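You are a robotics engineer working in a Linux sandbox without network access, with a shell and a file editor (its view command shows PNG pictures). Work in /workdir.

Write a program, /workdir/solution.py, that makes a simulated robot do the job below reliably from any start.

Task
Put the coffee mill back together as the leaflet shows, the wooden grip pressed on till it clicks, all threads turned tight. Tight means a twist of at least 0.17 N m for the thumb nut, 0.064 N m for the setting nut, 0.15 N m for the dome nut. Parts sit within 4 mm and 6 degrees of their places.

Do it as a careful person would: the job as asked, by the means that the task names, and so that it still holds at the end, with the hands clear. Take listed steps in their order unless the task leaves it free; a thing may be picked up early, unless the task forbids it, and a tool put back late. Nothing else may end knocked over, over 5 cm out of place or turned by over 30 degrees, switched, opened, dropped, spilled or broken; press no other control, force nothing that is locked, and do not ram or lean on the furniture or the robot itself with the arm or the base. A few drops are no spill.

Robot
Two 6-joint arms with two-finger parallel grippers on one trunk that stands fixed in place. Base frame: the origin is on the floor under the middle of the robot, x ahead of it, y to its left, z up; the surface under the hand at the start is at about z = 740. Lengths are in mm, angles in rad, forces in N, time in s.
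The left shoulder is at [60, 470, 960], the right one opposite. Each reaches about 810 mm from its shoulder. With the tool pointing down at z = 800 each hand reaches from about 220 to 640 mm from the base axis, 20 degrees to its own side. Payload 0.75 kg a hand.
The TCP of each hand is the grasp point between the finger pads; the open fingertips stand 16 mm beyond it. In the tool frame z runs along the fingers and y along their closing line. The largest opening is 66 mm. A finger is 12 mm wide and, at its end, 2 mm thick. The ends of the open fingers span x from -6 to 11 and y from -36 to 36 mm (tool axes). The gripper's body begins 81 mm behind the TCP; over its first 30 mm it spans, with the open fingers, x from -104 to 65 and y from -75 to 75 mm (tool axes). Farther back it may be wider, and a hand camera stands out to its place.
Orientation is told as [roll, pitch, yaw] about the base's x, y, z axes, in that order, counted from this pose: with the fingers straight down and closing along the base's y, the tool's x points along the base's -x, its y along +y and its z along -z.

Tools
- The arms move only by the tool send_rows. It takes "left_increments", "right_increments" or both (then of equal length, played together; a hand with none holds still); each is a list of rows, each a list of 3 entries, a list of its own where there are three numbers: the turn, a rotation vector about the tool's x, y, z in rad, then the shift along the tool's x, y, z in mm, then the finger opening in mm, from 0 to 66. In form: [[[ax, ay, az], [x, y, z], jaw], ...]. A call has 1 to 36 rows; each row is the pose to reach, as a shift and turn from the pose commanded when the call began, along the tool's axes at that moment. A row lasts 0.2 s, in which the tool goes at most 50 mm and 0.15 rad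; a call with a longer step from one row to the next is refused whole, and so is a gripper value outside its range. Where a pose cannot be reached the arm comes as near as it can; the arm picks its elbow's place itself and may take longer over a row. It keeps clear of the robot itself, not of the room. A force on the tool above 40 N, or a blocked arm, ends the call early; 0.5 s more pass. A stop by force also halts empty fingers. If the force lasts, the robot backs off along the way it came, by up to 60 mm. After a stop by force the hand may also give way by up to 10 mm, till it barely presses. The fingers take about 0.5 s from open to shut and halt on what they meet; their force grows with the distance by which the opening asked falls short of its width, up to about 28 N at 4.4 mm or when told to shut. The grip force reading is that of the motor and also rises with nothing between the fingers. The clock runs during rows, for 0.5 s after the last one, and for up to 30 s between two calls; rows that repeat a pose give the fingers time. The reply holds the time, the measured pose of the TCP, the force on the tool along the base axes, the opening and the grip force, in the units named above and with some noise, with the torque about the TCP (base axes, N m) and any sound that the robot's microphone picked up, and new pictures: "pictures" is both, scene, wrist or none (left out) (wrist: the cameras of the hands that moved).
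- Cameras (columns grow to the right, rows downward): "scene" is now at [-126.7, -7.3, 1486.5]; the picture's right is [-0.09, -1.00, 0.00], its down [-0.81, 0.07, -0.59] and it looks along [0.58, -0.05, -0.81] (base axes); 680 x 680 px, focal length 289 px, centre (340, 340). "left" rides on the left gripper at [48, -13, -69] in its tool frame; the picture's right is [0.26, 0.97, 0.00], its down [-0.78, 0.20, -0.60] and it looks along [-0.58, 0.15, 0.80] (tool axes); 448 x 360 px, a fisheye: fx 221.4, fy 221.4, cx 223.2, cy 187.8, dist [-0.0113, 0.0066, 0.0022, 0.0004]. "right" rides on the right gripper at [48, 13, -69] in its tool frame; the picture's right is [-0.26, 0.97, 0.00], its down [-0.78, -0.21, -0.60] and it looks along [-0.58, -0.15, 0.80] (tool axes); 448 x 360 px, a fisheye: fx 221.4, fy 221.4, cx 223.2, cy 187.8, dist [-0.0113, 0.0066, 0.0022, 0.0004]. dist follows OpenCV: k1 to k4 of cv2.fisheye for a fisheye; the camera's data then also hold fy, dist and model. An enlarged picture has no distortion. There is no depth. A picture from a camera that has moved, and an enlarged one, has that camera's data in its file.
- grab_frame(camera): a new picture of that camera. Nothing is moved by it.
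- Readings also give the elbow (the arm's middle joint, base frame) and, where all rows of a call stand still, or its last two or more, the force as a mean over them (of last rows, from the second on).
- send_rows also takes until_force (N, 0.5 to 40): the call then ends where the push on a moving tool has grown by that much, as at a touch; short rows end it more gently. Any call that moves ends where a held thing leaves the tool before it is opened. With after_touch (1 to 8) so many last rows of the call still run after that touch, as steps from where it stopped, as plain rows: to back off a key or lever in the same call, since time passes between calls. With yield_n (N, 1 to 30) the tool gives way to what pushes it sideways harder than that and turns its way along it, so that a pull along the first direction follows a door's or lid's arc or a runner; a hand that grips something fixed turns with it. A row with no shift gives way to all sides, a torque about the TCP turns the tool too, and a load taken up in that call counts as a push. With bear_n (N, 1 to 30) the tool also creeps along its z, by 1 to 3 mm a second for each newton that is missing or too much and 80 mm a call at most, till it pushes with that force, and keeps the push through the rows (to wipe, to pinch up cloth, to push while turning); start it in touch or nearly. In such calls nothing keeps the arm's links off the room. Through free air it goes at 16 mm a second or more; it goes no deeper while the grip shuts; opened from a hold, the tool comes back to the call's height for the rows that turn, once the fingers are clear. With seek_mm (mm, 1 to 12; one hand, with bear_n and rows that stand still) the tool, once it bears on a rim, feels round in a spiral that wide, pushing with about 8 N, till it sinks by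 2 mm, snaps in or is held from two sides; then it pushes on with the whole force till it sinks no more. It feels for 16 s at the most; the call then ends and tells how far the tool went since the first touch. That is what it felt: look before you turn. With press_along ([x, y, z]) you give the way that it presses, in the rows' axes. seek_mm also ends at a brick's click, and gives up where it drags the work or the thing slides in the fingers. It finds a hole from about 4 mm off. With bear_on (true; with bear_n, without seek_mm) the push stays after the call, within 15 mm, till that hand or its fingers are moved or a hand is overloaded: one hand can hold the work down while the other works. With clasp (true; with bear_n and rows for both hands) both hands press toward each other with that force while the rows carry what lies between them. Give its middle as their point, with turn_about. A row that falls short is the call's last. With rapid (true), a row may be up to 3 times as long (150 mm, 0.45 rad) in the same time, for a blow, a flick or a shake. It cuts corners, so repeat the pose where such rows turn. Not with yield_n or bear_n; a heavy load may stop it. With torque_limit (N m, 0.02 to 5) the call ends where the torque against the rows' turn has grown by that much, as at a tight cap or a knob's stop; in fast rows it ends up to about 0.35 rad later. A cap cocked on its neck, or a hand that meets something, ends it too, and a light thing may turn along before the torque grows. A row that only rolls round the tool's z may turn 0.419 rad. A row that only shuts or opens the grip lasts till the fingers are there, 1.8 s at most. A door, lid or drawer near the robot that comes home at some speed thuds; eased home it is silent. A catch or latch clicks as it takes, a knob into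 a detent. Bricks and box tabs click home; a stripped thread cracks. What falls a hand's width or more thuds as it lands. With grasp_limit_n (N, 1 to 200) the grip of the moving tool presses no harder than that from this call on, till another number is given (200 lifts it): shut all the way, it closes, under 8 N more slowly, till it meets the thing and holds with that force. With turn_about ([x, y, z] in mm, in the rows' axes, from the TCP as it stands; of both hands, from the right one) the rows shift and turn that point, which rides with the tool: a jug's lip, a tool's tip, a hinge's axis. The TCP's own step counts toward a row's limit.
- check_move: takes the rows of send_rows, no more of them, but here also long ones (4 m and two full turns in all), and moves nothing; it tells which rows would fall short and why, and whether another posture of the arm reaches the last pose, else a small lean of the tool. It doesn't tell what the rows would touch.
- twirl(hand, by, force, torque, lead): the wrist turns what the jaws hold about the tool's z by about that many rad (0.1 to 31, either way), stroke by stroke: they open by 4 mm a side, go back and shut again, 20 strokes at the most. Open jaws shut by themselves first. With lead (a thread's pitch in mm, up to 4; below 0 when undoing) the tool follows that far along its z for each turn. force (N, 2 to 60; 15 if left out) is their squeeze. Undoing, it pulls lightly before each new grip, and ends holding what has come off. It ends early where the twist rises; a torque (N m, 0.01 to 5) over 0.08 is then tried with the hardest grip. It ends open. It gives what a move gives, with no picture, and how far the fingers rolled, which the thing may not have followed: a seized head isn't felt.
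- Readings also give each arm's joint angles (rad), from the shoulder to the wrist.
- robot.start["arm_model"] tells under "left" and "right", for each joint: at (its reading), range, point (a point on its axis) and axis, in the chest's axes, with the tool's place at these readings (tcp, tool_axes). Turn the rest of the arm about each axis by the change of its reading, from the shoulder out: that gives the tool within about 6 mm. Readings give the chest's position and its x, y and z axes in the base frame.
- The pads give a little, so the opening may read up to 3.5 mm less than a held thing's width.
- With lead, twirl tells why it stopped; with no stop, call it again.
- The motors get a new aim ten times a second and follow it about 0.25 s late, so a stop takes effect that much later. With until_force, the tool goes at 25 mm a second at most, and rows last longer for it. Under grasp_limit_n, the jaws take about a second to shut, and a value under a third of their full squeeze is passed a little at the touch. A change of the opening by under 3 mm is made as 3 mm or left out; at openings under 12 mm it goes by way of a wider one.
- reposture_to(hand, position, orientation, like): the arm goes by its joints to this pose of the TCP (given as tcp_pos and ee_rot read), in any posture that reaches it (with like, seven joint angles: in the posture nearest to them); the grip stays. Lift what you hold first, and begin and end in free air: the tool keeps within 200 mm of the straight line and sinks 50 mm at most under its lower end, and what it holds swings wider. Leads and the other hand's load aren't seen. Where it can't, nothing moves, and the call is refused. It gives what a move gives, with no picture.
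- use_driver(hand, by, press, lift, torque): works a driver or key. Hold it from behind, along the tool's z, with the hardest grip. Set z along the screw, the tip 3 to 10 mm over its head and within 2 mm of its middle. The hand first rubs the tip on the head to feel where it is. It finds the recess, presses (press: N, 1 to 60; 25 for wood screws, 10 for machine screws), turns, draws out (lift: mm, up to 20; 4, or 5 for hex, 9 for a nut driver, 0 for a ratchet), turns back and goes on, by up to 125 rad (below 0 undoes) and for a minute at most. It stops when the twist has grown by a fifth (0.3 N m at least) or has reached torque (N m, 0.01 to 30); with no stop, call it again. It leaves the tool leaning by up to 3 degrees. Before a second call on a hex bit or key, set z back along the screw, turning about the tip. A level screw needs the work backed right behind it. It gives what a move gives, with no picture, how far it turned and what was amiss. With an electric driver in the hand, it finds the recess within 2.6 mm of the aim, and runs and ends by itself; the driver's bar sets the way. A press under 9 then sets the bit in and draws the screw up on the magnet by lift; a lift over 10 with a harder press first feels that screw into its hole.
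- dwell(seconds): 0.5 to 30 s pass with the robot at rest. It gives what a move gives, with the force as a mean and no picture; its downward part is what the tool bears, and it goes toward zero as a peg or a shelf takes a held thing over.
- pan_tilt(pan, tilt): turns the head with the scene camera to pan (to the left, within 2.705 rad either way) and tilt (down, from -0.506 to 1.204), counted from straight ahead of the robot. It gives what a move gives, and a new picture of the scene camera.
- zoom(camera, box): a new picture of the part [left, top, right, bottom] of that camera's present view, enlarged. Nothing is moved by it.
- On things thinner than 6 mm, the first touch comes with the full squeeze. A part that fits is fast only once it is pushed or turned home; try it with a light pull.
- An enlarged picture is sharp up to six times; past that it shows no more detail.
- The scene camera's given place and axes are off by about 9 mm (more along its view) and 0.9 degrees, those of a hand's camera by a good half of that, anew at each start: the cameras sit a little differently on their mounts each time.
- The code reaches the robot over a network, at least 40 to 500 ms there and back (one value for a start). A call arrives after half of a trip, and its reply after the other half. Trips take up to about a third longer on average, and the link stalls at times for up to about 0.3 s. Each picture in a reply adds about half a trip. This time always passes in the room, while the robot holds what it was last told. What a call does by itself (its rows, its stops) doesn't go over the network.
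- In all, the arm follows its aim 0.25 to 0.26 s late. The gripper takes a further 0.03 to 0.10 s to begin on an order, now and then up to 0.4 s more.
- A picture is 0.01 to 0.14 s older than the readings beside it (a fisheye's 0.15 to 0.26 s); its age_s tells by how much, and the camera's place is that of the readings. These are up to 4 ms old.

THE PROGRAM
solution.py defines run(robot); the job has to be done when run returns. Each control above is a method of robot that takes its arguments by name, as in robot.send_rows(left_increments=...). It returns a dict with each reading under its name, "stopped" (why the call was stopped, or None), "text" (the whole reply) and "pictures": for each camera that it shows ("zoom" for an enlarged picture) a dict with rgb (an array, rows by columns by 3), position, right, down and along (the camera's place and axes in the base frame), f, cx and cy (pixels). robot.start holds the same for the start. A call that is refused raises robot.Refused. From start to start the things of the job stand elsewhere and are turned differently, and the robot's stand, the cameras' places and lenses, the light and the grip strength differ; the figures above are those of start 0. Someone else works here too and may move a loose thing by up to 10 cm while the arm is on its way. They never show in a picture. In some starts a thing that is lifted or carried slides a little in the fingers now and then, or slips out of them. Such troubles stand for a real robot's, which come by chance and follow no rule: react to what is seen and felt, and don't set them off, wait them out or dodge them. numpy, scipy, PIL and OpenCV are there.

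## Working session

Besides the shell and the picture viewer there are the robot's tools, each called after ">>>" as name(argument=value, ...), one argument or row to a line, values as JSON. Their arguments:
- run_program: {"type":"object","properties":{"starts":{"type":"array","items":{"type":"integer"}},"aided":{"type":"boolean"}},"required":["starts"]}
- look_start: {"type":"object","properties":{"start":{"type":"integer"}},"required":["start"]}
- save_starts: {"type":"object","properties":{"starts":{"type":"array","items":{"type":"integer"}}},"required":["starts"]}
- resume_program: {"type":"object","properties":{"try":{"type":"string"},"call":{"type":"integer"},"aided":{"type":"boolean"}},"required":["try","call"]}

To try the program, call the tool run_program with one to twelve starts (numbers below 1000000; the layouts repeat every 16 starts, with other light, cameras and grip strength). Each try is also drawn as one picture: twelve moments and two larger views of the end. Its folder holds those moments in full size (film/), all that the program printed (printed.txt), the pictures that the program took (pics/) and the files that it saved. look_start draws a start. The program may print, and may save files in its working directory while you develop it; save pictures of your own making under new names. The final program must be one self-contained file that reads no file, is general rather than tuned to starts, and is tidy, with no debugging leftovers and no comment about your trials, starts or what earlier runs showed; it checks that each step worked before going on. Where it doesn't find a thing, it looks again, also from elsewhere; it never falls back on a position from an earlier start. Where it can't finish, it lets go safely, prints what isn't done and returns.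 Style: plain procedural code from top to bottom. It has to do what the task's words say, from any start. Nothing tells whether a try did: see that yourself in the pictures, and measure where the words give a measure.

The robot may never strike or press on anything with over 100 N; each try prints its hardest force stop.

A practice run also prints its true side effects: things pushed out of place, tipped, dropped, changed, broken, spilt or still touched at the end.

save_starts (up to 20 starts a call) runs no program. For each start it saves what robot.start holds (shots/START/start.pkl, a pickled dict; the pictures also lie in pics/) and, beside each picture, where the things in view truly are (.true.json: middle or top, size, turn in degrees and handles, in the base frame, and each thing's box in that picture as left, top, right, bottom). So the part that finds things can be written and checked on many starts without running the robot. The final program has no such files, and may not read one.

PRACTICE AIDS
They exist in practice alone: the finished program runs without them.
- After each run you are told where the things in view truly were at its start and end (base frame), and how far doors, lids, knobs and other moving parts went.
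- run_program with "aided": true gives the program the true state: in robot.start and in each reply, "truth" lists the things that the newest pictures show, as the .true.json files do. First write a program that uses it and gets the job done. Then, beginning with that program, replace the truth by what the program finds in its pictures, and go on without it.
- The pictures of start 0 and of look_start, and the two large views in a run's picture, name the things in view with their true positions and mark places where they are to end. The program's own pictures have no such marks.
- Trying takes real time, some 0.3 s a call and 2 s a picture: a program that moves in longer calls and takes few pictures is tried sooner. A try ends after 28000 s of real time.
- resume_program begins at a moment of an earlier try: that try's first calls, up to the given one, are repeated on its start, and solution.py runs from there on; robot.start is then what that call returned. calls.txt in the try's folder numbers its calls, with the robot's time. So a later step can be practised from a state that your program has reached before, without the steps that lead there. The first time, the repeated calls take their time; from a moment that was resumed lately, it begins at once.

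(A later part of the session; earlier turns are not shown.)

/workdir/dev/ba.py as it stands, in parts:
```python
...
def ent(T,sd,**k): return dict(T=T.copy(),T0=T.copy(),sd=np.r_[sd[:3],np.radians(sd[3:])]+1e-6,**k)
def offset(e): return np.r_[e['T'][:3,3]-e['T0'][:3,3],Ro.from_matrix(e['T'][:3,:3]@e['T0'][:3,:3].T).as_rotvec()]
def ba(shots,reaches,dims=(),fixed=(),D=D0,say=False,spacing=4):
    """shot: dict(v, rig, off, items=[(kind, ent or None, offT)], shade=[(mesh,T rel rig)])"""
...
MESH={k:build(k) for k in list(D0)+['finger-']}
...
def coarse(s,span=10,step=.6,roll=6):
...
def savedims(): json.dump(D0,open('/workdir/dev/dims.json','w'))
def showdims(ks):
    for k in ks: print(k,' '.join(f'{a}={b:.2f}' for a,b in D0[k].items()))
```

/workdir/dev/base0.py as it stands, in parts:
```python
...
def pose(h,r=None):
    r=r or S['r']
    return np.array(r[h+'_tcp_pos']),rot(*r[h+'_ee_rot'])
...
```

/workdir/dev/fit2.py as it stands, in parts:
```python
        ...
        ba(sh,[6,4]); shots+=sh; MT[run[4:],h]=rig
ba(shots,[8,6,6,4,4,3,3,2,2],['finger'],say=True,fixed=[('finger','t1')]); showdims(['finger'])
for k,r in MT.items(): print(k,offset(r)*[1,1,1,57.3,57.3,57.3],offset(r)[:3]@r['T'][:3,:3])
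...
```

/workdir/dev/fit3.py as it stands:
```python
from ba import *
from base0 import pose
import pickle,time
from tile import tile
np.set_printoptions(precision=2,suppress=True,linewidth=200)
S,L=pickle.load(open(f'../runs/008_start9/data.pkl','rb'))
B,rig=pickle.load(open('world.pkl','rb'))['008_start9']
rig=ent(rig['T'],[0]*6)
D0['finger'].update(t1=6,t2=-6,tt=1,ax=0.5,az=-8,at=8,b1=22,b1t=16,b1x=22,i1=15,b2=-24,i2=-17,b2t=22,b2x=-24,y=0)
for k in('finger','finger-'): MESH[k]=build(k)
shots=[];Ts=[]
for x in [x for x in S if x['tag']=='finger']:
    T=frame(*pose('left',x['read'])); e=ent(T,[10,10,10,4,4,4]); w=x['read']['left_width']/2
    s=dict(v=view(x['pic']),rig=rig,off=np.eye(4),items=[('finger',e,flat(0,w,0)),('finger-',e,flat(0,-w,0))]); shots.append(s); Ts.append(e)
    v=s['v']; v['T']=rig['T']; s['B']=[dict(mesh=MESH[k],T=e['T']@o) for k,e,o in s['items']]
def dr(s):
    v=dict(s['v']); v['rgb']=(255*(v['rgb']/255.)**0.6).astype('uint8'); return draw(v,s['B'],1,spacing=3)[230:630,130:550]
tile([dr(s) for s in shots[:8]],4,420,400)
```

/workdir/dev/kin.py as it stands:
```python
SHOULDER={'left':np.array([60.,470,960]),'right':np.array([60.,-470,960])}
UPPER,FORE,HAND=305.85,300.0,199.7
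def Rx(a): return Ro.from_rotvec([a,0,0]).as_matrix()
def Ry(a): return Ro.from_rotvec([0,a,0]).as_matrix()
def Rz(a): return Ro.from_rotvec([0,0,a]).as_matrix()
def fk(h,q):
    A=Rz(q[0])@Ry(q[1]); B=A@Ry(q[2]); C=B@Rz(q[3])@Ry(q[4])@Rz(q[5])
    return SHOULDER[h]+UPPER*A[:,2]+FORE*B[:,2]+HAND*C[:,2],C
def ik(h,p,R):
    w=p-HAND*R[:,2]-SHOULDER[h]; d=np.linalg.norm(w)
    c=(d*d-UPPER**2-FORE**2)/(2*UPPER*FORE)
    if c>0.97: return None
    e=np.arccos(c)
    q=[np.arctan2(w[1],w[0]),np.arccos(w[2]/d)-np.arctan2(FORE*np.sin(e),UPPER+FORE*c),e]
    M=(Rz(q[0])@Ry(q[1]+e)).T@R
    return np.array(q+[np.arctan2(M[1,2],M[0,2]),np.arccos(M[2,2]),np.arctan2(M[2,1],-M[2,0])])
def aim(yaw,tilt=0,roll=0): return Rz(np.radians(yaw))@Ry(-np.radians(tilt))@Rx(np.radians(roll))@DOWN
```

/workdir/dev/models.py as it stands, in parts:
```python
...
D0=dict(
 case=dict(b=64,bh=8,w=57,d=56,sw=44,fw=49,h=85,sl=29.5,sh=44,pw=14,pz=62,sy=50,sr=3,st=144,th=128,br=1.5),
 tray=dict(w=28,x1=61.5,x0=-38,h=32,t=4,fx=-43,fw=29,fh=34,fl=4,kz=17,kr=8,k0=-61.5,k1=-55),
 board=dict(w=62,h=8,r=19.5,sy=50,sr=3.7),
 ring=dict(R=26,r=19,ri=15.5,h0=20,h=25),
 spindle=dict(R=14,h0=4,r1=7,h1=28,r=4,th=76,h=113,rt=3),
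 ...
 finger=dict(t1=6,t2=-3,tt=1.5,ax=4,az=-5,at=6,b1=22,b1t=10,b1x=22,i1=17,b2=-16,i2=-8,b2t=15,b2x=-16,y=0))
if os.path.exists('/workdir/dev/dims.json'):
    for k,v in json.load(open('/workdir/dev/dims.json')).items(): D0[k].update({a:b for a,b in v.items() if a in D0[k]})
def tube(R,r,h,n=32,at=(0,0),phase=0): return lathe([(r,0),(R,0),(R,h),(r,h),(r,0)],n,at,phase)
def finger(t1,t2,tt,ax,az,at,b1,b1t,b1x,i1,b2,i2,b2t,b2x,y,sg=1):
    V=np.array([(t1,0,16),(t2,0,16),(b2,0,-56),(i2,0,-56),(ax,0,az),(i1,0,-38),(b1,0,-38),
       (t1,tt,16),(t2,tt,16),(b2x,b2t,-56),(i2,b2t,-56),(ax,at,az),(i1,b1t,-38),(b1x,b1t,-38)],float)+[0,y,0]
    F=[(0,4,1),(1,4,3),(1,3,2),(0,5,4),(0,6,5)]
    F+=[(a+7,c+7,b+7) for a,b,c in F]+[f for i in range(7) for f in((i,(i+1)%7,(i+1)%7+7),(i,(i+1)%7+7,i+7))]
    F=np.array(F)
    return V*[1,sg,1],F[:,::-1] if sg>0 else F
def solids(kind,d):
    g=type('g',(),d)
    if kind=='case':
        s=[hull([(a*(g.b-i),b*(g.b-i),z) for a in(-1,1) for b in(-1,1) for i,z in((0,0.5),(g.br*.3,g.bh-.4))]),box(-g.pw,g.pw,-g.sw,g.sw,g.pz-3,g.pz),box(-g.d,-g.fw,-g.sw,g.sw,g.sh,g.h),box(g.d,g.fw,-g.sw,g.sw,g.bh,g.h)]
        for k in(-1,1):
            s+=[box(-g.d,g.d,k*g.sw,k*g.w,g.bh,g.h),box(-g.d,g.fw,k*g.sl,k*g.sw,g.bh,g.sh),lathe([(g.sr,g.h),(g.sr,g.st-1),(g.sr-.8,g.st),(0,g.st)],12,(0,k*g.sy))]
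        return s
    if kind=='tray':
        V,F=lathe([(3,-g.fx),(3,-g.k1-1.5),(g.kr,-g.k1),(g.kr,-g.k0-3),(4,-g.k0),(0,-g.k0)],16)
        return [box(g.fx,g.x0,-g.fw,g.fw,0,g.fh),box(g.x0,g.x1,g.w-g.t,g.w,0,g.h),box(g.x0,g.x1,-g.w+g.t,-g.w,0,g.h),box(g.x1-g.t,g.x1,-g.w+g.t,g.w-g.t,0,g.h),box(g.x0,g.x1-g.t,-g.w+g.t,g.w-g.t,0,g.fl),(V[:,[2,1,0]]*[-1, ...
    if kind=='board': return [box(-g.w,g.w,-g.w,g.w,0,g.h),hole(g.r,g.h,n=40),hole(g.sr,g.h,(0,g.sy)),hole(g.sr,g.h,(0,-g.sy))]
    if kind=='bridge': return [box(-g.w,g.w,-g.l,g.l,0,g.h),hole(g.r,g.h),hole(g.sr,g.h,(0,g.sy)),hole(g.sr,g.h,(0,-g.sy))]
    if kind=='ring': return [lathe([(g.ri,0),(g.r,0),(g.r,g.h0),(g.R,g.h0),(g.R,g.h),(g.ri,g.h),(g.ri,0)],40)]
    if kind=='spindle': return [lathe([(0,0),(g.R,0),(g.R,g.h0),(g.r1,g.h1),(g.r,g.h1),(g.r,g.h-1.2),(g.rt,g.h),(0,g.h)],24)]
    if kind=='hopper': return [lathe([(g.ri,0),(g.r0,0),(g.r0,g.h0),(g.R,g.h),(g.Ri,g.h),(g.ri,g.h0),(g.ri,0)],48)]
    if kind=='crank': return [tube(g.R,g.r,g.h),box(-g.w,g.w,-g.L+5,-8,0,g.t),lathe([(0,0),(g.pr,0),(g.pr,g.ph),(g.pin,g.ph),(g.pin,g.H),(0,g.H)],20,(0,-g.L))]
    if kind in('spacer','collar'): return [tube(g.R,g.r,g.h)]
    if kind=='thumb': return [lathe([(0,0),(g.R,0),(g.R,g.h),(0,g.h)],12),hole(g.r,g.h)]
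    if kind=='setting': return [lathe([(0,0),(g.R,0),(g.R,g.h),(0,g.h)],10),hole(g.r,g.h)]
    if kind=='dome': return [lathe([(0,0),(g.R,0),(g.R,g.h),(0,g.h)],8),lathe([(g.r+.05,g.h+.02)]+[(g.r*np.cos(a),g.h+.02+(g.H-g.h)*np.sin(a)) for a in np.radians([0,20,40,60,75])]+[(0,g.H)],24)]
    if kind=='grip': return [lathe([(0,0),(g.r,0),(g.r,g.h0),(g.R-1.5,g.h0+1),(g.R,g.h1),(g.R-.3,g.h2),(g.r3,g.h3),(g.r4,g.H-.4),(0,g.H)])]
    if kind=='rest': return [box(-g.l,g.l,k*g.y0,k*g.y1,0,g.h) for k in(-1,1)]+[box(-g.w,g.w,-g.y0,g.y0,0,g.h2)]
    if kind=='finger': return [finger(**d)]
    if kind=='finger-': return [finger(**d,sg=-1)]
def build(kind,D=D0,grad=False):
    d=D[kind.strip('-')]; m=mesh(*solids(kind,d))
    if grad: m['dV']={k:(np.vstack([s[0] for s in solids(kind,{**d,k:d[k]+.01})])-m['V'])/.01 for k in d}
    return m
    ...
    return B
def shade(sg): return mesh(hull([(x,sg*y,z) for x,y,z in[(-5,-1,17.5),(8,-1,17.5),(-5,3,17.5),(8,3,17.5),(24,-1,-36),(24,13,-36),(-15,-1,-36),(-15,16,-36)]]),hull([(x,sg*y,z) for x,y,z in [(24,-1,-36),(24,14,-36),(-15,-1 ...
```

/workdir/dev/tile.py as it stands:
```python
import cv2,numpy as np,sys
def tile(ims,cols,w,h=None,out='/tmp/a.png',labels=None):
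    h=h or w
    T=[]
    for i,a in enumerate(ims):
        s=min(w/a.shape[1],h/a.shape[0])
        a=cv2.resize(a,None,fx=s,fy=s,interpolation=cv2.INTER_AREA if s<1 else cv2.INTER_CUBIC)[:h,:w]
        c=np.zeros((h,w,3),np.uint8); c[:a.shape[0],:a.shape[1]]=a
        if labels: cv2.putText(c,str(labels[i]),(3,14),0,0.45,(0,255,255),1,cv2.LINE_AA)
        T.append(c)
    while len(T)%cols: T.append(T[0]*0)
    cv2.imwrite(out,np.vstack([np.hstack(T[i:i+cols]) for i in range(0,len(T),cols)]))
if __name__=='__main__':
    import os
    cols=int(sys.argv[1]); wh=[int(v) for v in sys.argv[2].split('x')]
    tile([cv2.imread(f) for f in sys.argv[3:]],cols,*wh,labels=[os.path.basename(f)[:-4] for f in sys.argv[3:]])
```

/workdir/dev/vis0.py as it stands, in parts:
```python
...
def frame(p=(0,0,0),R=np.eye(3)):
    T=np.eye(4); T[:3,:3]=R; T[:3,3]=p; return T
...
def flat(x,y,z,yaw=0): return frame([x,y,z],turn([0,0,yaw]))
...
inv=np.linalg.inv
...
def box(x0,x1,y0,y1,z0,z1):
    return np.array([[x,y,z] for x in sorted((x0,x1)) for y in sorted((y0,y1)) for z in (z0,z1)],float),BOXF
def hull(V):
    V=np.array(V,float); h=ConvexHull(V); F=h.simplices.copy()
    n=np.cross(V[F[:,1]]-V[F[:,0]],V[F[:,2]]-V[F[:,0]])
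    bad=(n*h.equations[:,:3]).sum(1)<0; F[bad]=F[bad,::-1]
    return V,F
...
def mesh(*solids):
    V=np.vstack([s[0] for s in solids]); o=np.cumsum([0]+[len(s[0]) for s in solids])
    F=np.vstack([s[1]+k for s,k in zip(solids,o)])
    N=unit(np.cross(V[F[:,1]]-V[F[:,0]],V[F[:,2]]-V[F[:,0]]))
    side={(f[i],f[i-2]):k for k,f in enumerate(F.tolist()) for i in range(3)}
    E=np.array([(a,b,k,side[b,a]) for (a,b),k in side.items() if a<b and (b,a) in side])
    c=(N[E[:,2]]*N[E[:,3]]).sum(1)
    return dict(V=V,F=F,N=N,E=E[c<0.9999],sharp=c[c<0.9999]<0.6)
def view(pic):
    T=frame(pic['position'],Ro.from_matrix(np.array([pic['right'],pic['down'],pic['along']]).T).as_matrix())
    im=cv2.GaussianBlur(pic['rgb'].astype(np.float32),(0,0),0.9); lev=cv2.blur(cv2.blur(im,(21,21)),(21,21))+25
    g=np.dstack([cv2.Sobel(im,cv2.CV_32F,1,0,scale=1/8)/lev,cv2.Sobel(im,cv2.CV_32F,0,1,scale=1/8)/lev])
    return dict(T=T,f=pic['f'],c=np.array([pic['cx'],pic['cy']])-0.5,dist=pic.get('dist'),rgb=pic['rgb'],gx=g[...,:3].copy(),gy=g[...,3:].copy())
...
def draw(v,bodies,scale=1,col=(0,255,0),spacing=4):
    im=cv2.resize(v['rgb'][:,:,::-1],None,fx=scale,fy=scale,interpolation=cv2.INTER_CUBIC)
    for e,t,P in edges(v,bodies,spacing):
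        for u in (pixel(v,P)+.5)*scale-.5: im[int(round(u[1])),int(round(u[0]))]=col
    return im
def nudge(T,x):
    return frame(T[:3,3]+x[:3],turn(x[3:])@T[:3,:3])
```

```bash
cd /workdir/dev; python3 - <<'E'
import re,json
s=open('models.py').read()
s=re.sub(r" finger=dict\(.*\n"," finger=dict(t1=8,t2=-1,tt=1.,ax=3.5,az=-5,at=9,b1=24,b1t=20,b1x=24,i1=16,b2=-17,i2=-9,b2t=20,b2x=-17,y=0.2,lean=3,z=16.))\n",s)
a=s.index('def finger('); b=s.index("    F=[(0,4,1)")
s=s[:a]+'''def finger(t1,t2,tt,ax,az,at,b1,b1t,b1x,i1,b2,i2,b2t,b2x,y,lean,z,sg=1):
    V=np.array([(t1,0,z),(t2,0,z),(b2,lean,-36),(i2,lean,-36),(ax,lean*(16-az)/52,az),(i1,lean,-36),(b1,lean,-36),
       (t1,tt,z),(t2,tt,z),(b2x,b2t,-36),(i2,b2t,-36),(ax,at,az),(i1,b1t,-36),(b1x,b1t,-36)],float)+[0,y,0]
'''+s[b:]
s=s.replace("    if grad: m['dV']","""    if kind.startswith('finger'):
        keep=[tuple(e[:2]) in[(0,1),(1,2),(3,4),(4,5),(0,6),(7,13),(8,9),(7,8)] for e in m['E'].tolist()]; m['E']=m['E'][keep]; m['sharp']=m['sharp'][keep]
    if grad: m['dV']""")
open('models.py','w').write(s)
d=json.load(open('dims.json')); d.pop('finger'); json.dump(d,open('dims.json','w'))
E
sed -i "/^D0\['finger'\].update/d" fit3.py
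cat > fit3c.py <<'E'
exec(open('fit3.py').read().split('tile([')[0])
body=mesh(box(-30,30,-76,76,-108,-75),box(-125,-50,-25,25,-160,-90),box(40,65,-25,0,-90,-62),*[box(-22,32,sg*24,sg*52,-80,-36.5) for sg in(-1,1)])
T0=Ts[4]['T'].copy(); com=ent(nudge(T0,[1.76,2.21,0,0,-2.18/57.3,-2.3/57.3]),[6,6,6,4,4,4])
for s,e in zip(shots,Ts):
    rel=inv(T0)@e['T']; s['items']=[(k,com,rel@o) for k,_,o in s['items']]; s['shade']=[(body,inv(rig['T'])@com['T']@rel)]
ba(shots,[10,8,6,6,4,4,3,3],['finger'],say=True,fixed=[('finger','z')]); showdims(['finger']); print(offset(com)*[1,1,1,57.3,57.3,57.3])
for s,e0 in zip(shots,Ts):
    T=com['T']@inv(T0)@e0['T']; e=ent(T,[.3,.3,.3,.2,.2,.5]); s['items']=[(k,e,inv(T)@com['T']@o) for k,_,o in s['items']]
ba(shots,[4,3,3,2,2],['finger'],say=True,fixed=[('finger','z')]); showdims(['finger']); savedims()
for s in shots: print(offset(s['items'][0][1])*[1,1,1,57.3,57.3,57.3])
sshots=shots
tile([dr(s) for s in shots[:8]],4,420,400,out='/tmp/b.png')
for k in('finger','finger-'): MESH[k]=build(k)
exec(open('fit2.py').read().replace("ba(shots,[8,6,6,4,4,3,3,2,2],['finger'],say=True,fixed=[('finger','t1')])","ba(shots,[8,6,4],say=True); ba(shots+sshots,[4,4,3,3,2,2],['finger'],say=True)"))
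E
python3 fit3c.py
```

```text
10 852 0.474
8 844 0.65
6 840 0.718
6 830 0.719
4 805 0.761
4 809 0.749
3 809 0.759
3 805 0.763
finger t1=8.63 t2=-1.34 tt=1.71 ax=0.99 az=-5.04 at=9.00 b1=25.75 b1t=24.84 b1x=18.72 i1=15.99 b2=-20.33 i2=-10.16 b2t=24.48 b2x=-21.14 y=0.07 lean=5.49 z=16.00
[ 3.3   0.47 -2.15  0.47  2.19  0.32]
4 807 0.807
3 812 0.825
3 810 0.816
2 810 0.83
2 812 0.828
finger t1=8.88 t2=-1.46 tt=1.44 ax=0.89 az=-5.11 at=9.00 b1=25.56 b1t=24.54 b1x=18.74 i1=15.95 b2=-20.63 i2=-10.40 b2t=24.31 b2x=-21.45 y=0.21 lean=5.59 z=16.00
[-0.    0.03  0.    0.11  0.04  0.25]
[-0.04  0.19 -0.02 -0.1   0.03  0.07]
[-0.05  0.06 -0.04 -0.02  0.05 -0.08]
[-0.07  0.1  -0.06  0.01  0.04  0.24]
[-0.02 -0.23 -0.02  0.   -0.02  0.44]
[ 0.06 -0.2   0.06  0.02 -0.09  0.27]
[ 0.09  0.23  0.08 -0.    0.05 -0.62]
[-0.13 -0.03 -0.14 -0.16  0.04  0.13]
[ 0.07  0.05  0.06  0.09  0.   -0.2 ]
8 27658 0.57
6 27673 0.579
4 27660 0.592
4 28471 0.753
4 28761 0.754
3 28674 0.753
3 28836 0.753
2 28875 0.754
2 29021 0.752
finger t1=8.98 t2=-1.31 tt=1.16 ax=1.47 az=-4.56 at=9.00 b1=25.37 b1t=25.14 b1x=18.45 i1=12.30 b2=-20.16 i2=-10.04 b2t=24.39 b2x=-20.71 y=-0.03 lean=5.21 z=15.74
('start0', 'right') [10.32  4.11 -8.11 -0.29 -0.06 -0.51] [  1.46  -3.98 -13.08]
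('start0', 'left') [ 3.59 -0.38 -2.36 -0.19  0.01 -0.43] [ 0.58 -1.45 -4.02]
('start1', 'right') [ 7.11 -2.13 -2.75  0.41 -0.    0.32] [-3.93 -3.43 -5.96]
('start1', 'left') [ 8.42 -5.28 -9.12  0.57  0.11 -0.2 ] [ -2.99  -2.25 -12.96]
('start2', 'right') [-1.84 -3.12  1.74 -0.53  0.48 -0.12] [-2.56  1.07  2.91]
('start2', 'left') [-1.33  0.12  3.41 -0.1  -0.11  0.56] [-0.21 -0.99  3.52]
('start3', 'right') [-1.99 -3.15 -3.19  0.4   0.64 -0.2 ] [-2.56  4.07 -0.97]
('start3', 'left') [-1.44 -2.17 -0.31  0.37  0.65  0.12] [-2.46  0.87  0.24]
('start4', 'right') [ 6.27 -2.13 -1.45 -0.23 -0.23 -0.01] [-3.67 -3.52 -4.47]
('start4', 'left') [ 0.1   2.51 -2.6  -0.95  0.1  -0.25] [ 2.49  1.98 -1.72]
('start6', 'right') [ 3.97 -3.73 -2.11  0.45  0.18 -0.5 ] [-4.61 -1.11 -3.41]
('start6', 'left') [-4.59 -2.02  3.51  0.28  0.42  0.15] [-3.11  1.09  5.16]
('start10', 'right') [-7.49 -4.01  4.09  0.12 -0.1  -0.17] [-1.98  4.18  8.21]
('start10', 'left') [ 2.07 -5.73 -3.39  0.52  0.29  0.09] [-5.04 -0.81 -4.75]
('start13', 'right') [  8.12  -0.29 -10.87   0.41   0.64   0.29] [ -2.51   0.12 -13.34]
('start13', 'left') [ 2.62 -1.77  6.09 -0.61  0.95  0.36] [-1.14 -5.97  3.18]
('start9', 'right') [ 6.13  0.27 -6.01  0.1   0.51 -0.06] [-1.32 -1.3  -8.39]
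('start9', 'left') [-1.93  7.36  3.35 -0.39 -0.24  0.07] [6.61 0.96 4.95]
[ 2.12 -1.2  -1.67  0.02  0.24 -0.03] [4.84 3.19 4.67 0.43 0.34 0.29]
```

View /tmp/a.png

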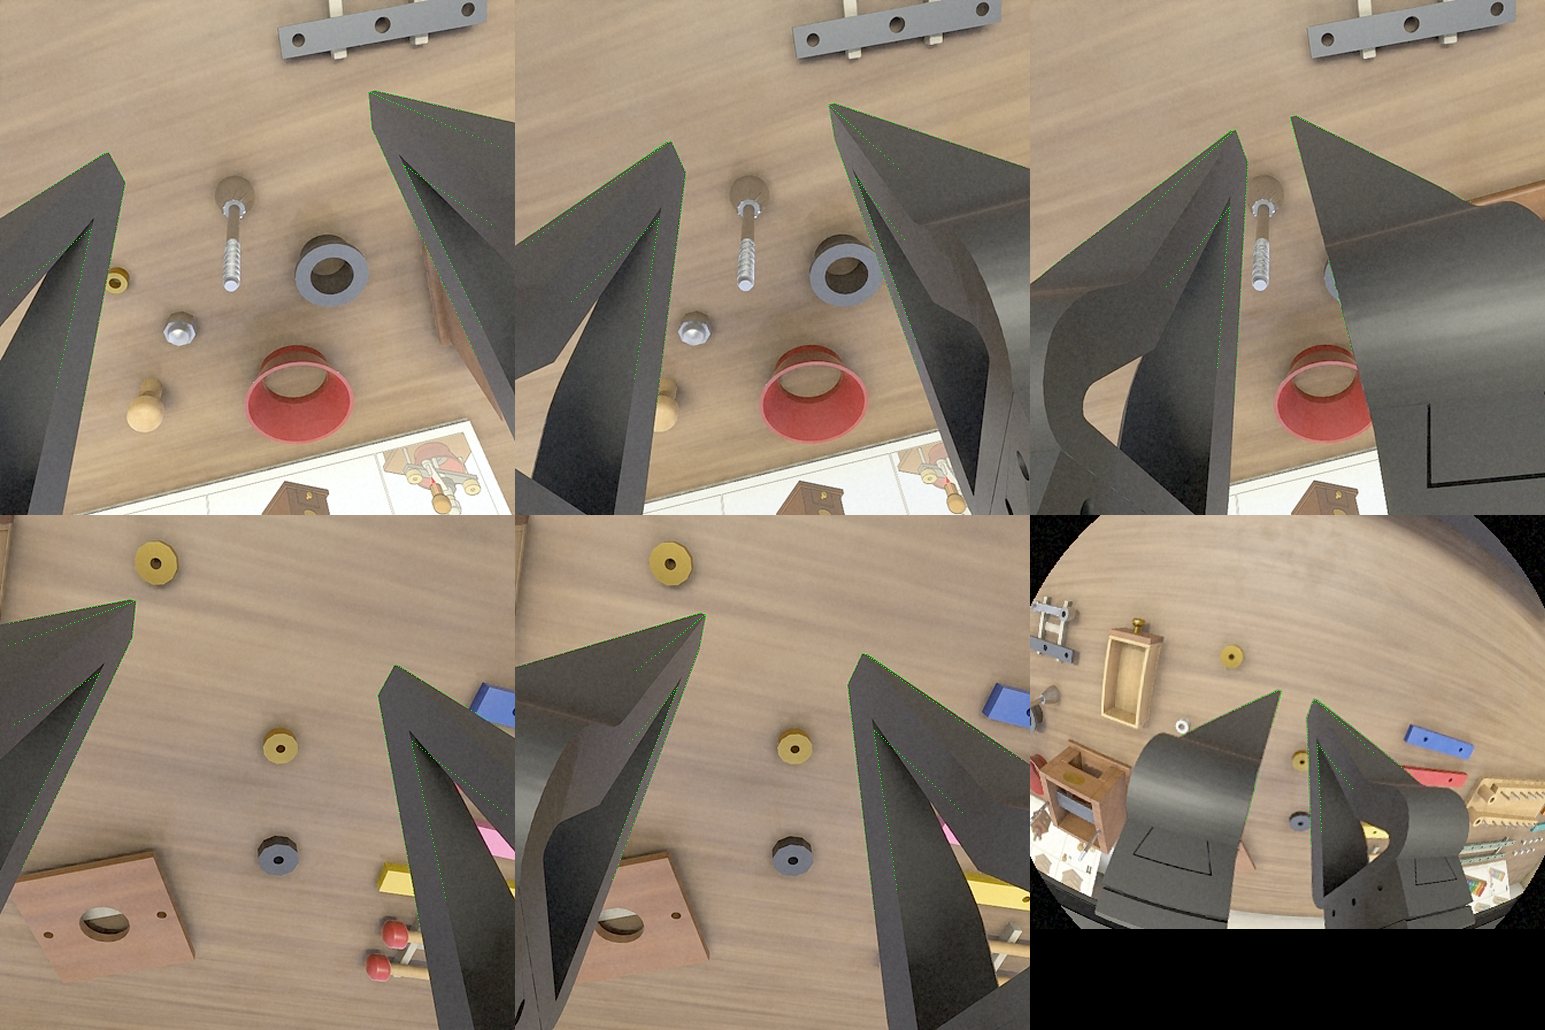

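```bash
cd /workdir/dev; python3 - <<'E'
import re,json
s=open('models.py').read()
s=s[:s.index('def shade')]+'''def shade(sg):
    rings=[[(-3,-1,17),(11,-1,17),(-3,3,17),(11,3,17)],[(-19,3,-27),(24,3,-27),(-19,23,-27),(19,23,-27)],[(-28,5,-50),(36,5,-50),(-28,31,-50),(34,31,-50)],[(-28,6,-80),(32,6,-80),(-28,33,-80),(32,33,-80)]]
    return mesh(*[hull(np.array(a+b)*[1,sg,1]) for a,b in zip(rings,rings[1:])])
'''
s=s.replace("box(-g.pw,g.pw,-g.sw,g.sw,g.pz-3,g.pz)","box(-g.pw,g.pw,-g.sw,g.sw,g.pz-g.pt,g.pz)").replace("pz=62,","pz=62,pt=4,")
open('models.py','w').write(s)
d=json.load(open('dims.json')); d['case'].update(pw=17,pz=66); d['finger'].update(b1=25.4); d['rest'].update(h=10,h2=5,w=6); json.dump(d,open('dims.json','w'))
E
cat > fit4.py <<'E'
from ba import *
from base0 import pose
import pickle,time
from tile import tile
np.set_printoptions(precision=2,suppress=True,linewidth=200)
W=pickle.load(open('world.pkl','rb')); MT=pickle.load(open('mounts.pkl','rb'))
SH={1:shade(1),-1:shade(-1)}
OUT=[]
for run in ['008_start9','005_start9']+list(W)[1:]:
    S,L=pickle.load(open(f'../runs/{run}/data.pkl','rb'))
    B,srig=W[run if run in W else '008_start9']; items=[(b['kind'],b,np.eye(4)) for b in B]
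    shots=[dict(v=view(x['pic']),rig=srig,off=np.eye(4),items=items) for x in S if x['tag']=='tile']; cal=[]
    for x in S:
        if x['tag'] not in('cal','part'): continue
        h=x['cam']; w=x['read'][h+'_width']/2
        if x['tag']=='cal': rig=ent(frame(*pose(h,x['read'])),[10,10,10,4,4,4])
        s=dict(v=view(x['pic']),rig=rig,off=MT[run[4:],h]['T'],items=items,shade=[(SH[k],flat(0,k*w,0)) for k in SH],x=x)
        if x['tag']=='cal':
            coarse(s,8,.7,5)
            Bf=[(k,ent(b['T'],[0]*6),o) for k,b,o in items]; s['items']=Bf; ba([s],[6,4,3,2]); s['items']=items; cal.append(s)
        shots.append(s)
    if run=='008_start9':
        ks=[k for k in D0 if k!='finger']
        ba(shots,[3,3,2,2,2,2],ks,say=True,fixed=[('case','br')]); showdims(ks); savedims()
        for k in ks: MESH[k]=build(k)
        tile([draw(s['v'],s['B'],1.15,spacing=3) for s in [cal[0],cal[3],cal[9]]+[[s for s in shots if s.get('x',{}).get('tag')=='part'][i] for i in(13,23,36)]],3,515)
    elif run!='005_start9': ba(shots,[2,2])
    print(run,np.array([s['ok'] for s in cal]).round(1)[:24]); 
    for s in cal: OUT.append(dict(run=run,h=s['x']['cam'],read=s['x']['read'],T=s['rig']['T'],T0=s['rig']['T0'],ok=s['ok'],n=s['n']))
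pickle.dump(OUT,open('cal.pkl','wb')); pickle.dump(W,open('world.pkl','wb'))
E
time python3 fit4.py
```

```text
3 34887 0.822
3 34888 0.829
2 34903 0.83
2 34879 0.831
2 34878 0.83
2 34865 0.83
case b=64.39 bh=8.67 w=56.85 d=56.79 sw=42.55 fw=48.88 h=83.86 sl=30.21 sh=45.76 pw=17.33 pz=66.91 pt=6.43 sy=50.01 sr=2.75 st=143.24 th=128.00 br=1.50
tray w=28.38 x1=61.37 x0=-38.71 h=31.31 t=3.77 fx=-45.50 fw=28.74 fh=33.27 fl=3.73 kz=17.70 kr=7.77 k0=-62.57 k1=-55.53
board w=61.99 h=7.36 r=20.89 sy=50.03 sr=3.90
ring R=26.03 r=20.12 ri=15.32 h0=19.67 h=24.69
spindle R=14.08 h0=7.10 r1=7.14 h1=27.99 r=3.83 th=76.00 h=112.94 rt=3.01
hopper r0=30.39 h0=7.02 R=43.13 h=31.71 Ri=39.93 ri=27.25
bridge l=61.08 w=9.04 h=5.81 r=4.48 sy=50.05 sr=3.75
crank R=9.59 h=13.81 r=4.13 L=80.27 w=5.42 t=5.28 pr=7.86 ph=5.32 pin=3.21 H=20.44
spacer R=8.04 h=11.86 r=4.50
collar R=9.01 h=7.96 r=4.43
thumb R=12.52 h=12.89 r=3.27
setting R=17.01 h=9.92 r=4.30
dome R=12.60 h=11.03 r=9.47 H=19.31
grip r=8.92 h0=20.88 R=14.05 h1=23.25 h2=31.80 r3=12.65 h3=33.99 r4=10.42 H=35.97
rest l=42.34 y0=21.14 y1=28.94 h=9.45 w=5.81 h2=3.49
008_start9 [0.8 0.8 0.7 0.8 0.7 0.8 0.7 0.7 0.8 0.8 0.9 0.8 0.9 0.8 0.8]/workdir/dev/ba.py:59: RuntimeWarning: Mean of empty slice.
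  u=np.round(pixel(v,P@R)).astype(int); sc.append(C[K,u[...,1].clip(0,H-1),u[...,0].clip(0,W-1)].mean(1))
numpy/_core/_methods.py:136: RuntimeWarning: invalid value encountered in divide
  ret = um.true_divide(
Traceback (most recent call last):
  File "/workdir/dev/fit4.py", line 20, in <module>
    Bf=[(k,ent(b['T'],[0]*6),o) for k,b,o in items]; s['items']=Bf; ba([s],[6,4,3,2]); s['items']=items; cal.append(s)
                                                                    ~~^^^^^^^^^^^^^^^
  File "/workdir/dev/ba.py", line 29, in ba
    J=sp.csr_matrix((np.concatenate(Val),(np.concatenate(I),np.concatenate(Jc))),shape=(row,n)); J.eliminate_zeros(); d=np.vstack(Dd); w=np.vstack(W)
                     ~~~~~~~~~~~~~~^^^^^
ValueError: need at least one array to concatenate

real	0m21.190s
user	0m21.780s
sys	0m0.480s
```

View /tmp/a.png

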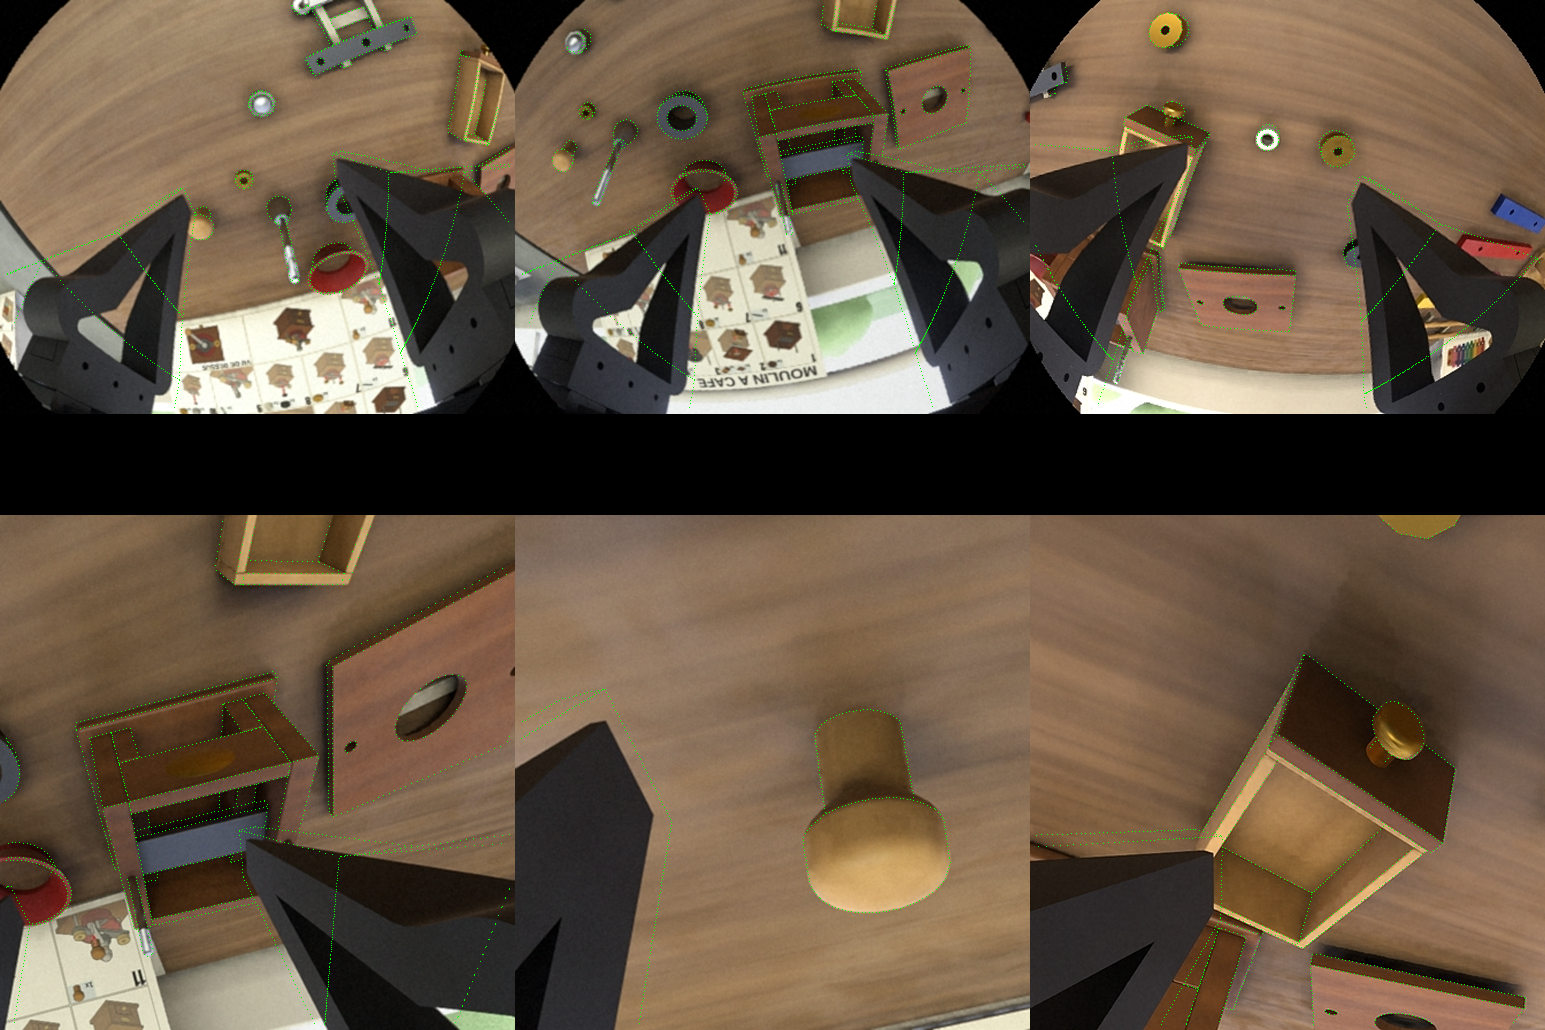

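```bash
cd /workdir/dev; sed -i 's/^        J=sp.csr_matrix/        if not row:\n            for s in shots: s["ok"]=s["n"]=0\n            return\n        J=sp.csr_matrix/' ba.py; cat > fit5.py <<'E'
src=open('fit4.py').read()
exec(src[:src.index("    if run=='008_start9'")].replace("['008_start9','005_start9']+list(W)[1:]","['008_start9']"))
import copy
for h in ['right','left']:
  for fs in [.97,.985,1,1.015,1.03]:
    o=[]
    for s in cal:
        if s['x']['cam']!=h: continue
        s2=dict(s); s2['v']=dict(s['v'],f=s['v']['f']*fs); s2['rig']=copy.deepcopy(s['rig']); s2['items']=Bf
        ba([s2],[6,4,3,2,2]); o.append(s2['ok'])
    print(h,fs,np.array(o),np.mean(o).round(3))
E
python3 fit5.py
```

```text
right 0.97 [0.65 0.69 0.63 0.68 0.65 0.69 0.76 0.66 0.68] 0.677
right 0.985 [0.7  0.76 0.68 0.72 0.66 0.74 0.8  0.69 0.76] 0.724
right 1 [0.72 0.79 0.73 0.75 0.66 0.77 0.82 0.72 0.79] 0.75
right 1.015 [0.73 0.76 0.73 0.73 0.6  0.75 0.77 0.7  0.8 ] 0.73
right 1.03 [0.72 0.73 0.7  0.68 0.56 0.71 0.73 0.65 0.73] 0.692
left 0.97 [0.78 0.82 0.79 0.78 0.77 0.81] 0.792
left 0.985 [0.82 0.84 0.82 0.86 0.8  0.82] 0.828
left 1 [0.82 0.86 0.83 0.85 0.81 0.86] 0.839
left 1.015 [0.81 0.85 0.84 0.8  0.8  0.83] 0.822
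left 1.03 [0.74 0.81 0.8  0.75 0.77 0.8 ] 0.777
```

```bash
cd /workdir/dev; sed -i 's/ba(shots,\[3,3,2,2,2,2\],ks,say=True/ba(shots,[5,4,3,3,2,2,2],ks,say=False/' fit4.py; time python3 fit4.py 2>/dev/null; cat > err.py <<'E'
exec(open('base0.py').read()); exec(open('kin.py').read())
O=pickle.load(open('cal.pkl','rb'))
for o in O:
    o['q']=np.delete(o['read'][o['h']+'_joint angles'],2); o['dp']=o['T'][:3,3]-o['T0'][:3,3]; o['dw']=np.degrees(Ro.from_matrix(o['T'][:3,:3]@o['T0'][:3,:3].T).as_rotvec())
if __name__=='__main__':
  for o in O:
    if o['run'].endswith('start9') and o['h']=='right' and o['ok']>.62: print(o['T0'][:3,3].round(),o['q'],o['dp'].round(1),o['dw'].round(1),(o['dw']@o['T0'][:3,:3]).round(1),o['n'])
E
python3 err.py | head -32
```

```text
case b=64.40 bh=8.68 w=56.84 d=56.80 sw=42.55 fw=48.88 h=83.86 sl=30.21 sh=45.77 pw=17.33 pz=66.90 pt=6.40 sy=50.02 sr=2.75 st=143.23 th=128.00 br=1.50
tray w=28.38 x1=61.38 x0=-38.70 h=31.31 t=3.77 fx=-45.49 fw=28.74 fh=33.27 fl=3.73 kz=17.71 kr=7.78 k0=-62.57 k1=-55.54
board w=61.99 h=7.35 r=20.88 sy=50.03 sr=3.90
ring R=26.03 r=20.12 ri=15.32 h0=19.66 h=24.69
spindle R=14.08 h0=7.07 r1=7.14 h1=27.99 r=3.83 th=76.00 h=112.93 rt=3.01
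hopper r0=30.39 h0=7.07 R=43.13 h=31.70 Ri=39.93 ri=27.26
bridge l=61.08 w=9.04 h=5.81 r=4.48 sy=50.06 sr=3.75
crank R=9.59 h=13.81 r=4.13 L=80.27 w=5.42 t=5.27 pr=7.86 ph=5.32 pin=3.21 H=20.43
spacer R=8.04 h=11.86 r=4.50
collar R=9.01 h=7.96 r=4.43
thumb R=12.52 h=12.90 r=3.27
setting R=17.01 h=9.93 r=4.30
dome R=12.60 h=11.03 r=9.47 H=19.31
grip r=8.92 h0=20.89 R=14.07 h1=23.24 h2=31.66 r3=13.03 h3=33.50 r4=10.96 H=35.74
rest l=42.34 y0=21.14 y1=28.94 h=9.45 w=5.81 h2=3.49
008_start9 [0.8 0.8 0.7 0.8 0.7 0.8 0.7 0.7 0.8 0.8 0.8 0.8 0.9 0.8 0.8]
005_start9 [0.7 0.7 0.8 0.7 0.8 0.7 0.8 0.7 0.7 0.8 0.7 0.7 0.7 0.8 0.8 0.7 0.8 0.7 0.7 0.8 0.7 0.7 0.8 0.8]
007_start0 [0.7 0.7 0.8 0.5 0.8 0.7 0.8 0.8 0.7 0.3 0.7 0.8 0.8 0.8 0.9 0.8 0.8 0.8 0.8 0.8 0.8 0.8 0.8 0.8]
007_start1 [0.7 0.8 0.8 0.8 0.8 0.8 0.8 0.8 0.7 0.7 0.8 0.8 0.8 0.9 0.8 0.7 0.8 0.8 0.8 0.8 0.7 0.8 0.8 0.9]
007_start2 [0.8 0.8 0.8 0.4 0.7 0.8 0.8 0.8 0.7 0.8 0.8 0.8 0.7 0.8 0.9 0.8 0.8 0.6 0.7 0.8 0.7 0.8 0.8 0.8]
007_start3 [0.8 0.7 0.7 0.8 0.7 0.8 0.7 0.7 0.8 0.7 0.8 0.8 0.7 0.7 0.8 0.9 0.8 0.8 0.8 0.7 0.7 0.7 0.8 0.8]
007_start4 [0.8 0.7 0.7 0.7 0.7 0.8 0.7 0.8 0.8 0.7 0.8 0.7 0.7 0.8 0.8 0.8 0.7 0.7 0.7 0.8 0.7 0.8 0.7 0.6]
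007_start6 [0.8 0.8 0.7 0.7 0.8 0.8 0.7 0.8 0.8 0.7 0.8 0.8 0.7 0.7 0.7 0.7 0.7 0.6 0.7 0.7 0.7 0.6 0.9 0.7]
007_start10 [0.7 0.7 0.8 0.7 0.7 0.7 0.7 0.7 0.7 0.7 0.7 0.7 0.7 0.7 0.7 0.8 0.7 0.7 0.7 0.7 0.7 0.7 0.8 0.8]
007_start13 [0.7 0.8 0.7 0.7 0.7 0.7 0.7 0.7 0.7 0.7 0.7 0.7 0.9 0.8 0.9 0.8 0.7 0.8 0.8 0.8 0.8 0.8 0.8 0.9]
[ 456. -246.  909.] [0.52 0.4  1.53 0.   1.19 0.52] [-1.7  1.2  1.5] [ 3.1  1.  -3.5] [-3.   1.   3.5] 557
[ 565. -259.  904.] [ 0.39  0.74  0.96  0.    1.43 -0.14] [-1.1 -0.3  1.3] [ 3.4  0.8 -2.8] [-3.3 -1.1  2.9] 505
[ 382. -129.  864.] [ 0.82  0.5   1.53 -0.01  1.09  0.83] [-1.9  1.3  2.7] [ 2.7  1.9 -3.7] [-2.6  1.9  3.7] 882
[543. -87. 937.] [ 0.74  0.83  0.72 -0.24  1.32  0.76] [-0.8 -2.   0.5] [ 3.5  2.  -2.2] [-2.5  1.9  3.3] 859
[639. -78. 922.] [ 0.57  1.05  0.43  0.09  1.08 -0.15] [ 1.4 -4.1  3.6] [ 3.9  2.  -1.9] [-2.4 -1.   4. ] 661
[ 601. -303.  910.] [ 0.24  0.75  0.92  0.16  1.38 -1.18] [ 0.  -1.5  2.5] [ 3.5  0.7 -2.8] [-0.8 -3.3  3.1] 708
[ 402. -297.  834.] [ 0.57  0.17  2.34 -0.98  0.24  1.32] [-0.3 -5.   0.1] [ 2.9  1.  -4.5] [-0.3  0.5  5.4] 334
[ 334. -142.  838.] [ 1.11  0.43  1.87 -0.69  0.9   1.92] [-3.8 -3.2 -1.5] [ 2.6  1.9 -4.1] [0.6 2.7 4.5] 699
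[524. -43. 868.] [ 0.97  0.81  1.31 -1.35  0.82  1.88] [ 1.9 -9.6 -4.3] [ 3.4  2.2 -3.2] [1.1 2.1 4.6] 797
[ 528. -222.  945.] [ 0.29  0.4   1.56  0.71  0.9  -1.2 ] [ 3.  -5.   7.2] [ 3.3  1.5 -3.6] [-0.  -2.7  4.3] 862
[ 335. -250.  932.] [ 0.57 -0.24  2.47  0.72  0.27 -0.76] [ 5.3 -3.4  4.5] [ 3.5  1.8 -3.8] [-0.4 -1.4  5.2] 875
[ 546. -183.  959.] [0.49 0.75 0.75 0.14 1.56 0.55] [-1.8 -1.   2.9] [ 3.4  1.1 -2.3] [-3.3  0.9  2.4] 808
[ 561. -193.  954.] [ 0.69  0.52  1.32 -0.68  0.98  1.11] [-2.3 -4.  -3.1] [ 3.8  1.6 -3. ] [-1.   2.4  4.4] 466
[ 563. -146.  955.] [ 0.58  0.62  1.05 -0.01  1.07  0.4 ] [-0.5 -3.3  3. ] [ 3.3  1.4 -2.8] [-2.2  0.3  4. ] 851
[ 454. -166.  942.] [ 0.78  0.21  1.86 -0.64  0.54  0.9 ] [ 0.  -5.   0.5] [ 3.6  2.  -3.6] [-0.9  0.9  5.3] 796
[ 454. -265.  944.] [ 0.43  0.33  1.52  0.12  1.28 -0.04] [0.3 2.1 3.7] [ 3.1  0.7 -3.3] [-3.1 -1.1  3.2] 777
[ 380. -127.  968.] [ 1.1   0.36  1.54 -0.73  1.29  1.71] [-3.7 -3.6 -3.8] [ 3.   2.4 -2.7] [0.3 3.5 3.1] 721
[396.  -6. 962.] [0.94 0.86 0.54 0.   1.69 1.19] [-1.1 -1.1  4. ] [ 2.4  2.2 -2.1] [-1.7  2.6  2.3] 898
[ 398. -276.  942.] [ 0.66  0.03  1.98 -0.34  0.92  1.45] [-2.1  1.2 -1.3] [ 3.3  1.5 -3.6] [-0.5  2.6  4.4] 416
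[ 468. -289.  956.] [ 0.47  0.14  1.79 -0.14  0.89  0.53] [-1.1 -0.7  1. ] [ 3.4  1.  -3.6] [-1.9  0.7  4.6] 554
[ 373. -213.  976.] [ 0.43 -0.05  2.08  0.79  0.81 -1.26] [ 5.  -3.4  7.7] [ 3.4  1.9 -3.5] [-0.1 -2.9  4.4] 886
[ 508. -125.  976.] [ 0.89  0.76  0.85 -0.7   1.54  1.66] [-1.9 -3.9 -4.7] [ 3.3  1.6 -1.8] [0.3 3.3 2.4] 489
[ 474. -286.  949.] [0.37 0.3  1.55 0.12 1.2  0.68] [1.  1.2 3.3] [ 2.8  0.8 -3.6] [-2.4  1.2  3.8] 567
[403. -20. 951.] [0.92 0.86 0.58 0.01 1.69 0.57] [-1.9 -0.7  4.7] [ 2.7  2.5 -2.1] [-3.4  1.4  2.2] 954
[ 642. -100.  956.] [0.56 0.83 0.76 0.01 0.85 0.14] [ 1.2 -5.3  2.8] [ 3.9  1.7 -2.3] [-1.8 -0.4  4.5] 438
[ 385. -106.  967.] [ 0.98  0.53  1.16 -0.35  1.55  1.79] [-1.3  0.4 -0.1] [ 2.9  2.2 -2.4] [0.4 3.6 2.4] 773
[ 418. -203.  979.] [ 0.66  0.43  1.25 -0.04  1.61  1.27] [-2.5  1.5  1. ] [ 2.7  1.  -2.8] [-1.7  2.8  2.3] 534
[ 449. -120.  958.] [ 0.56  0.3   1.67  0.72  0.76 -1.09] [ 5.  -5.1  7.3] [ 3.3  2.5 -3.5] [-0.5 -2.5  4.7] 787
[435. -69. 975.] [ 0.84  0.76  0.69 -0.05  1.68 -0.14] [-2.1 -0.5  2.6] [ 3.3  2.  -2.1] [-3.5 -1.5  2.2] 964
[ 550. -284.  968.] [ 0.35  0.37  1.42  0.04  1.02 -0.33] [-1.5 -1.2  3.2] [ 3.6  0.8 -3.1] [-2.  -1.3  4.1] 624
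[ 375. -200.  972.] [ 1.03  0.21  1.76 -0.75  1.28  1.83] [-3.3 -4.  -5.6] [ 3.1  2.  -2.9] [0.6 3.4 3.2] 444
[ 360. -291.  956.] [ 0.73 -0.04  2.01 -0.39  1.1   1.75] [-3.9  0.2 -1.5] [ 3.1  1.2 -3.2] [0.1 2.8 3.7] 260
real	1m19.689s
user	1m19.251s
sys	0m0.637s
```

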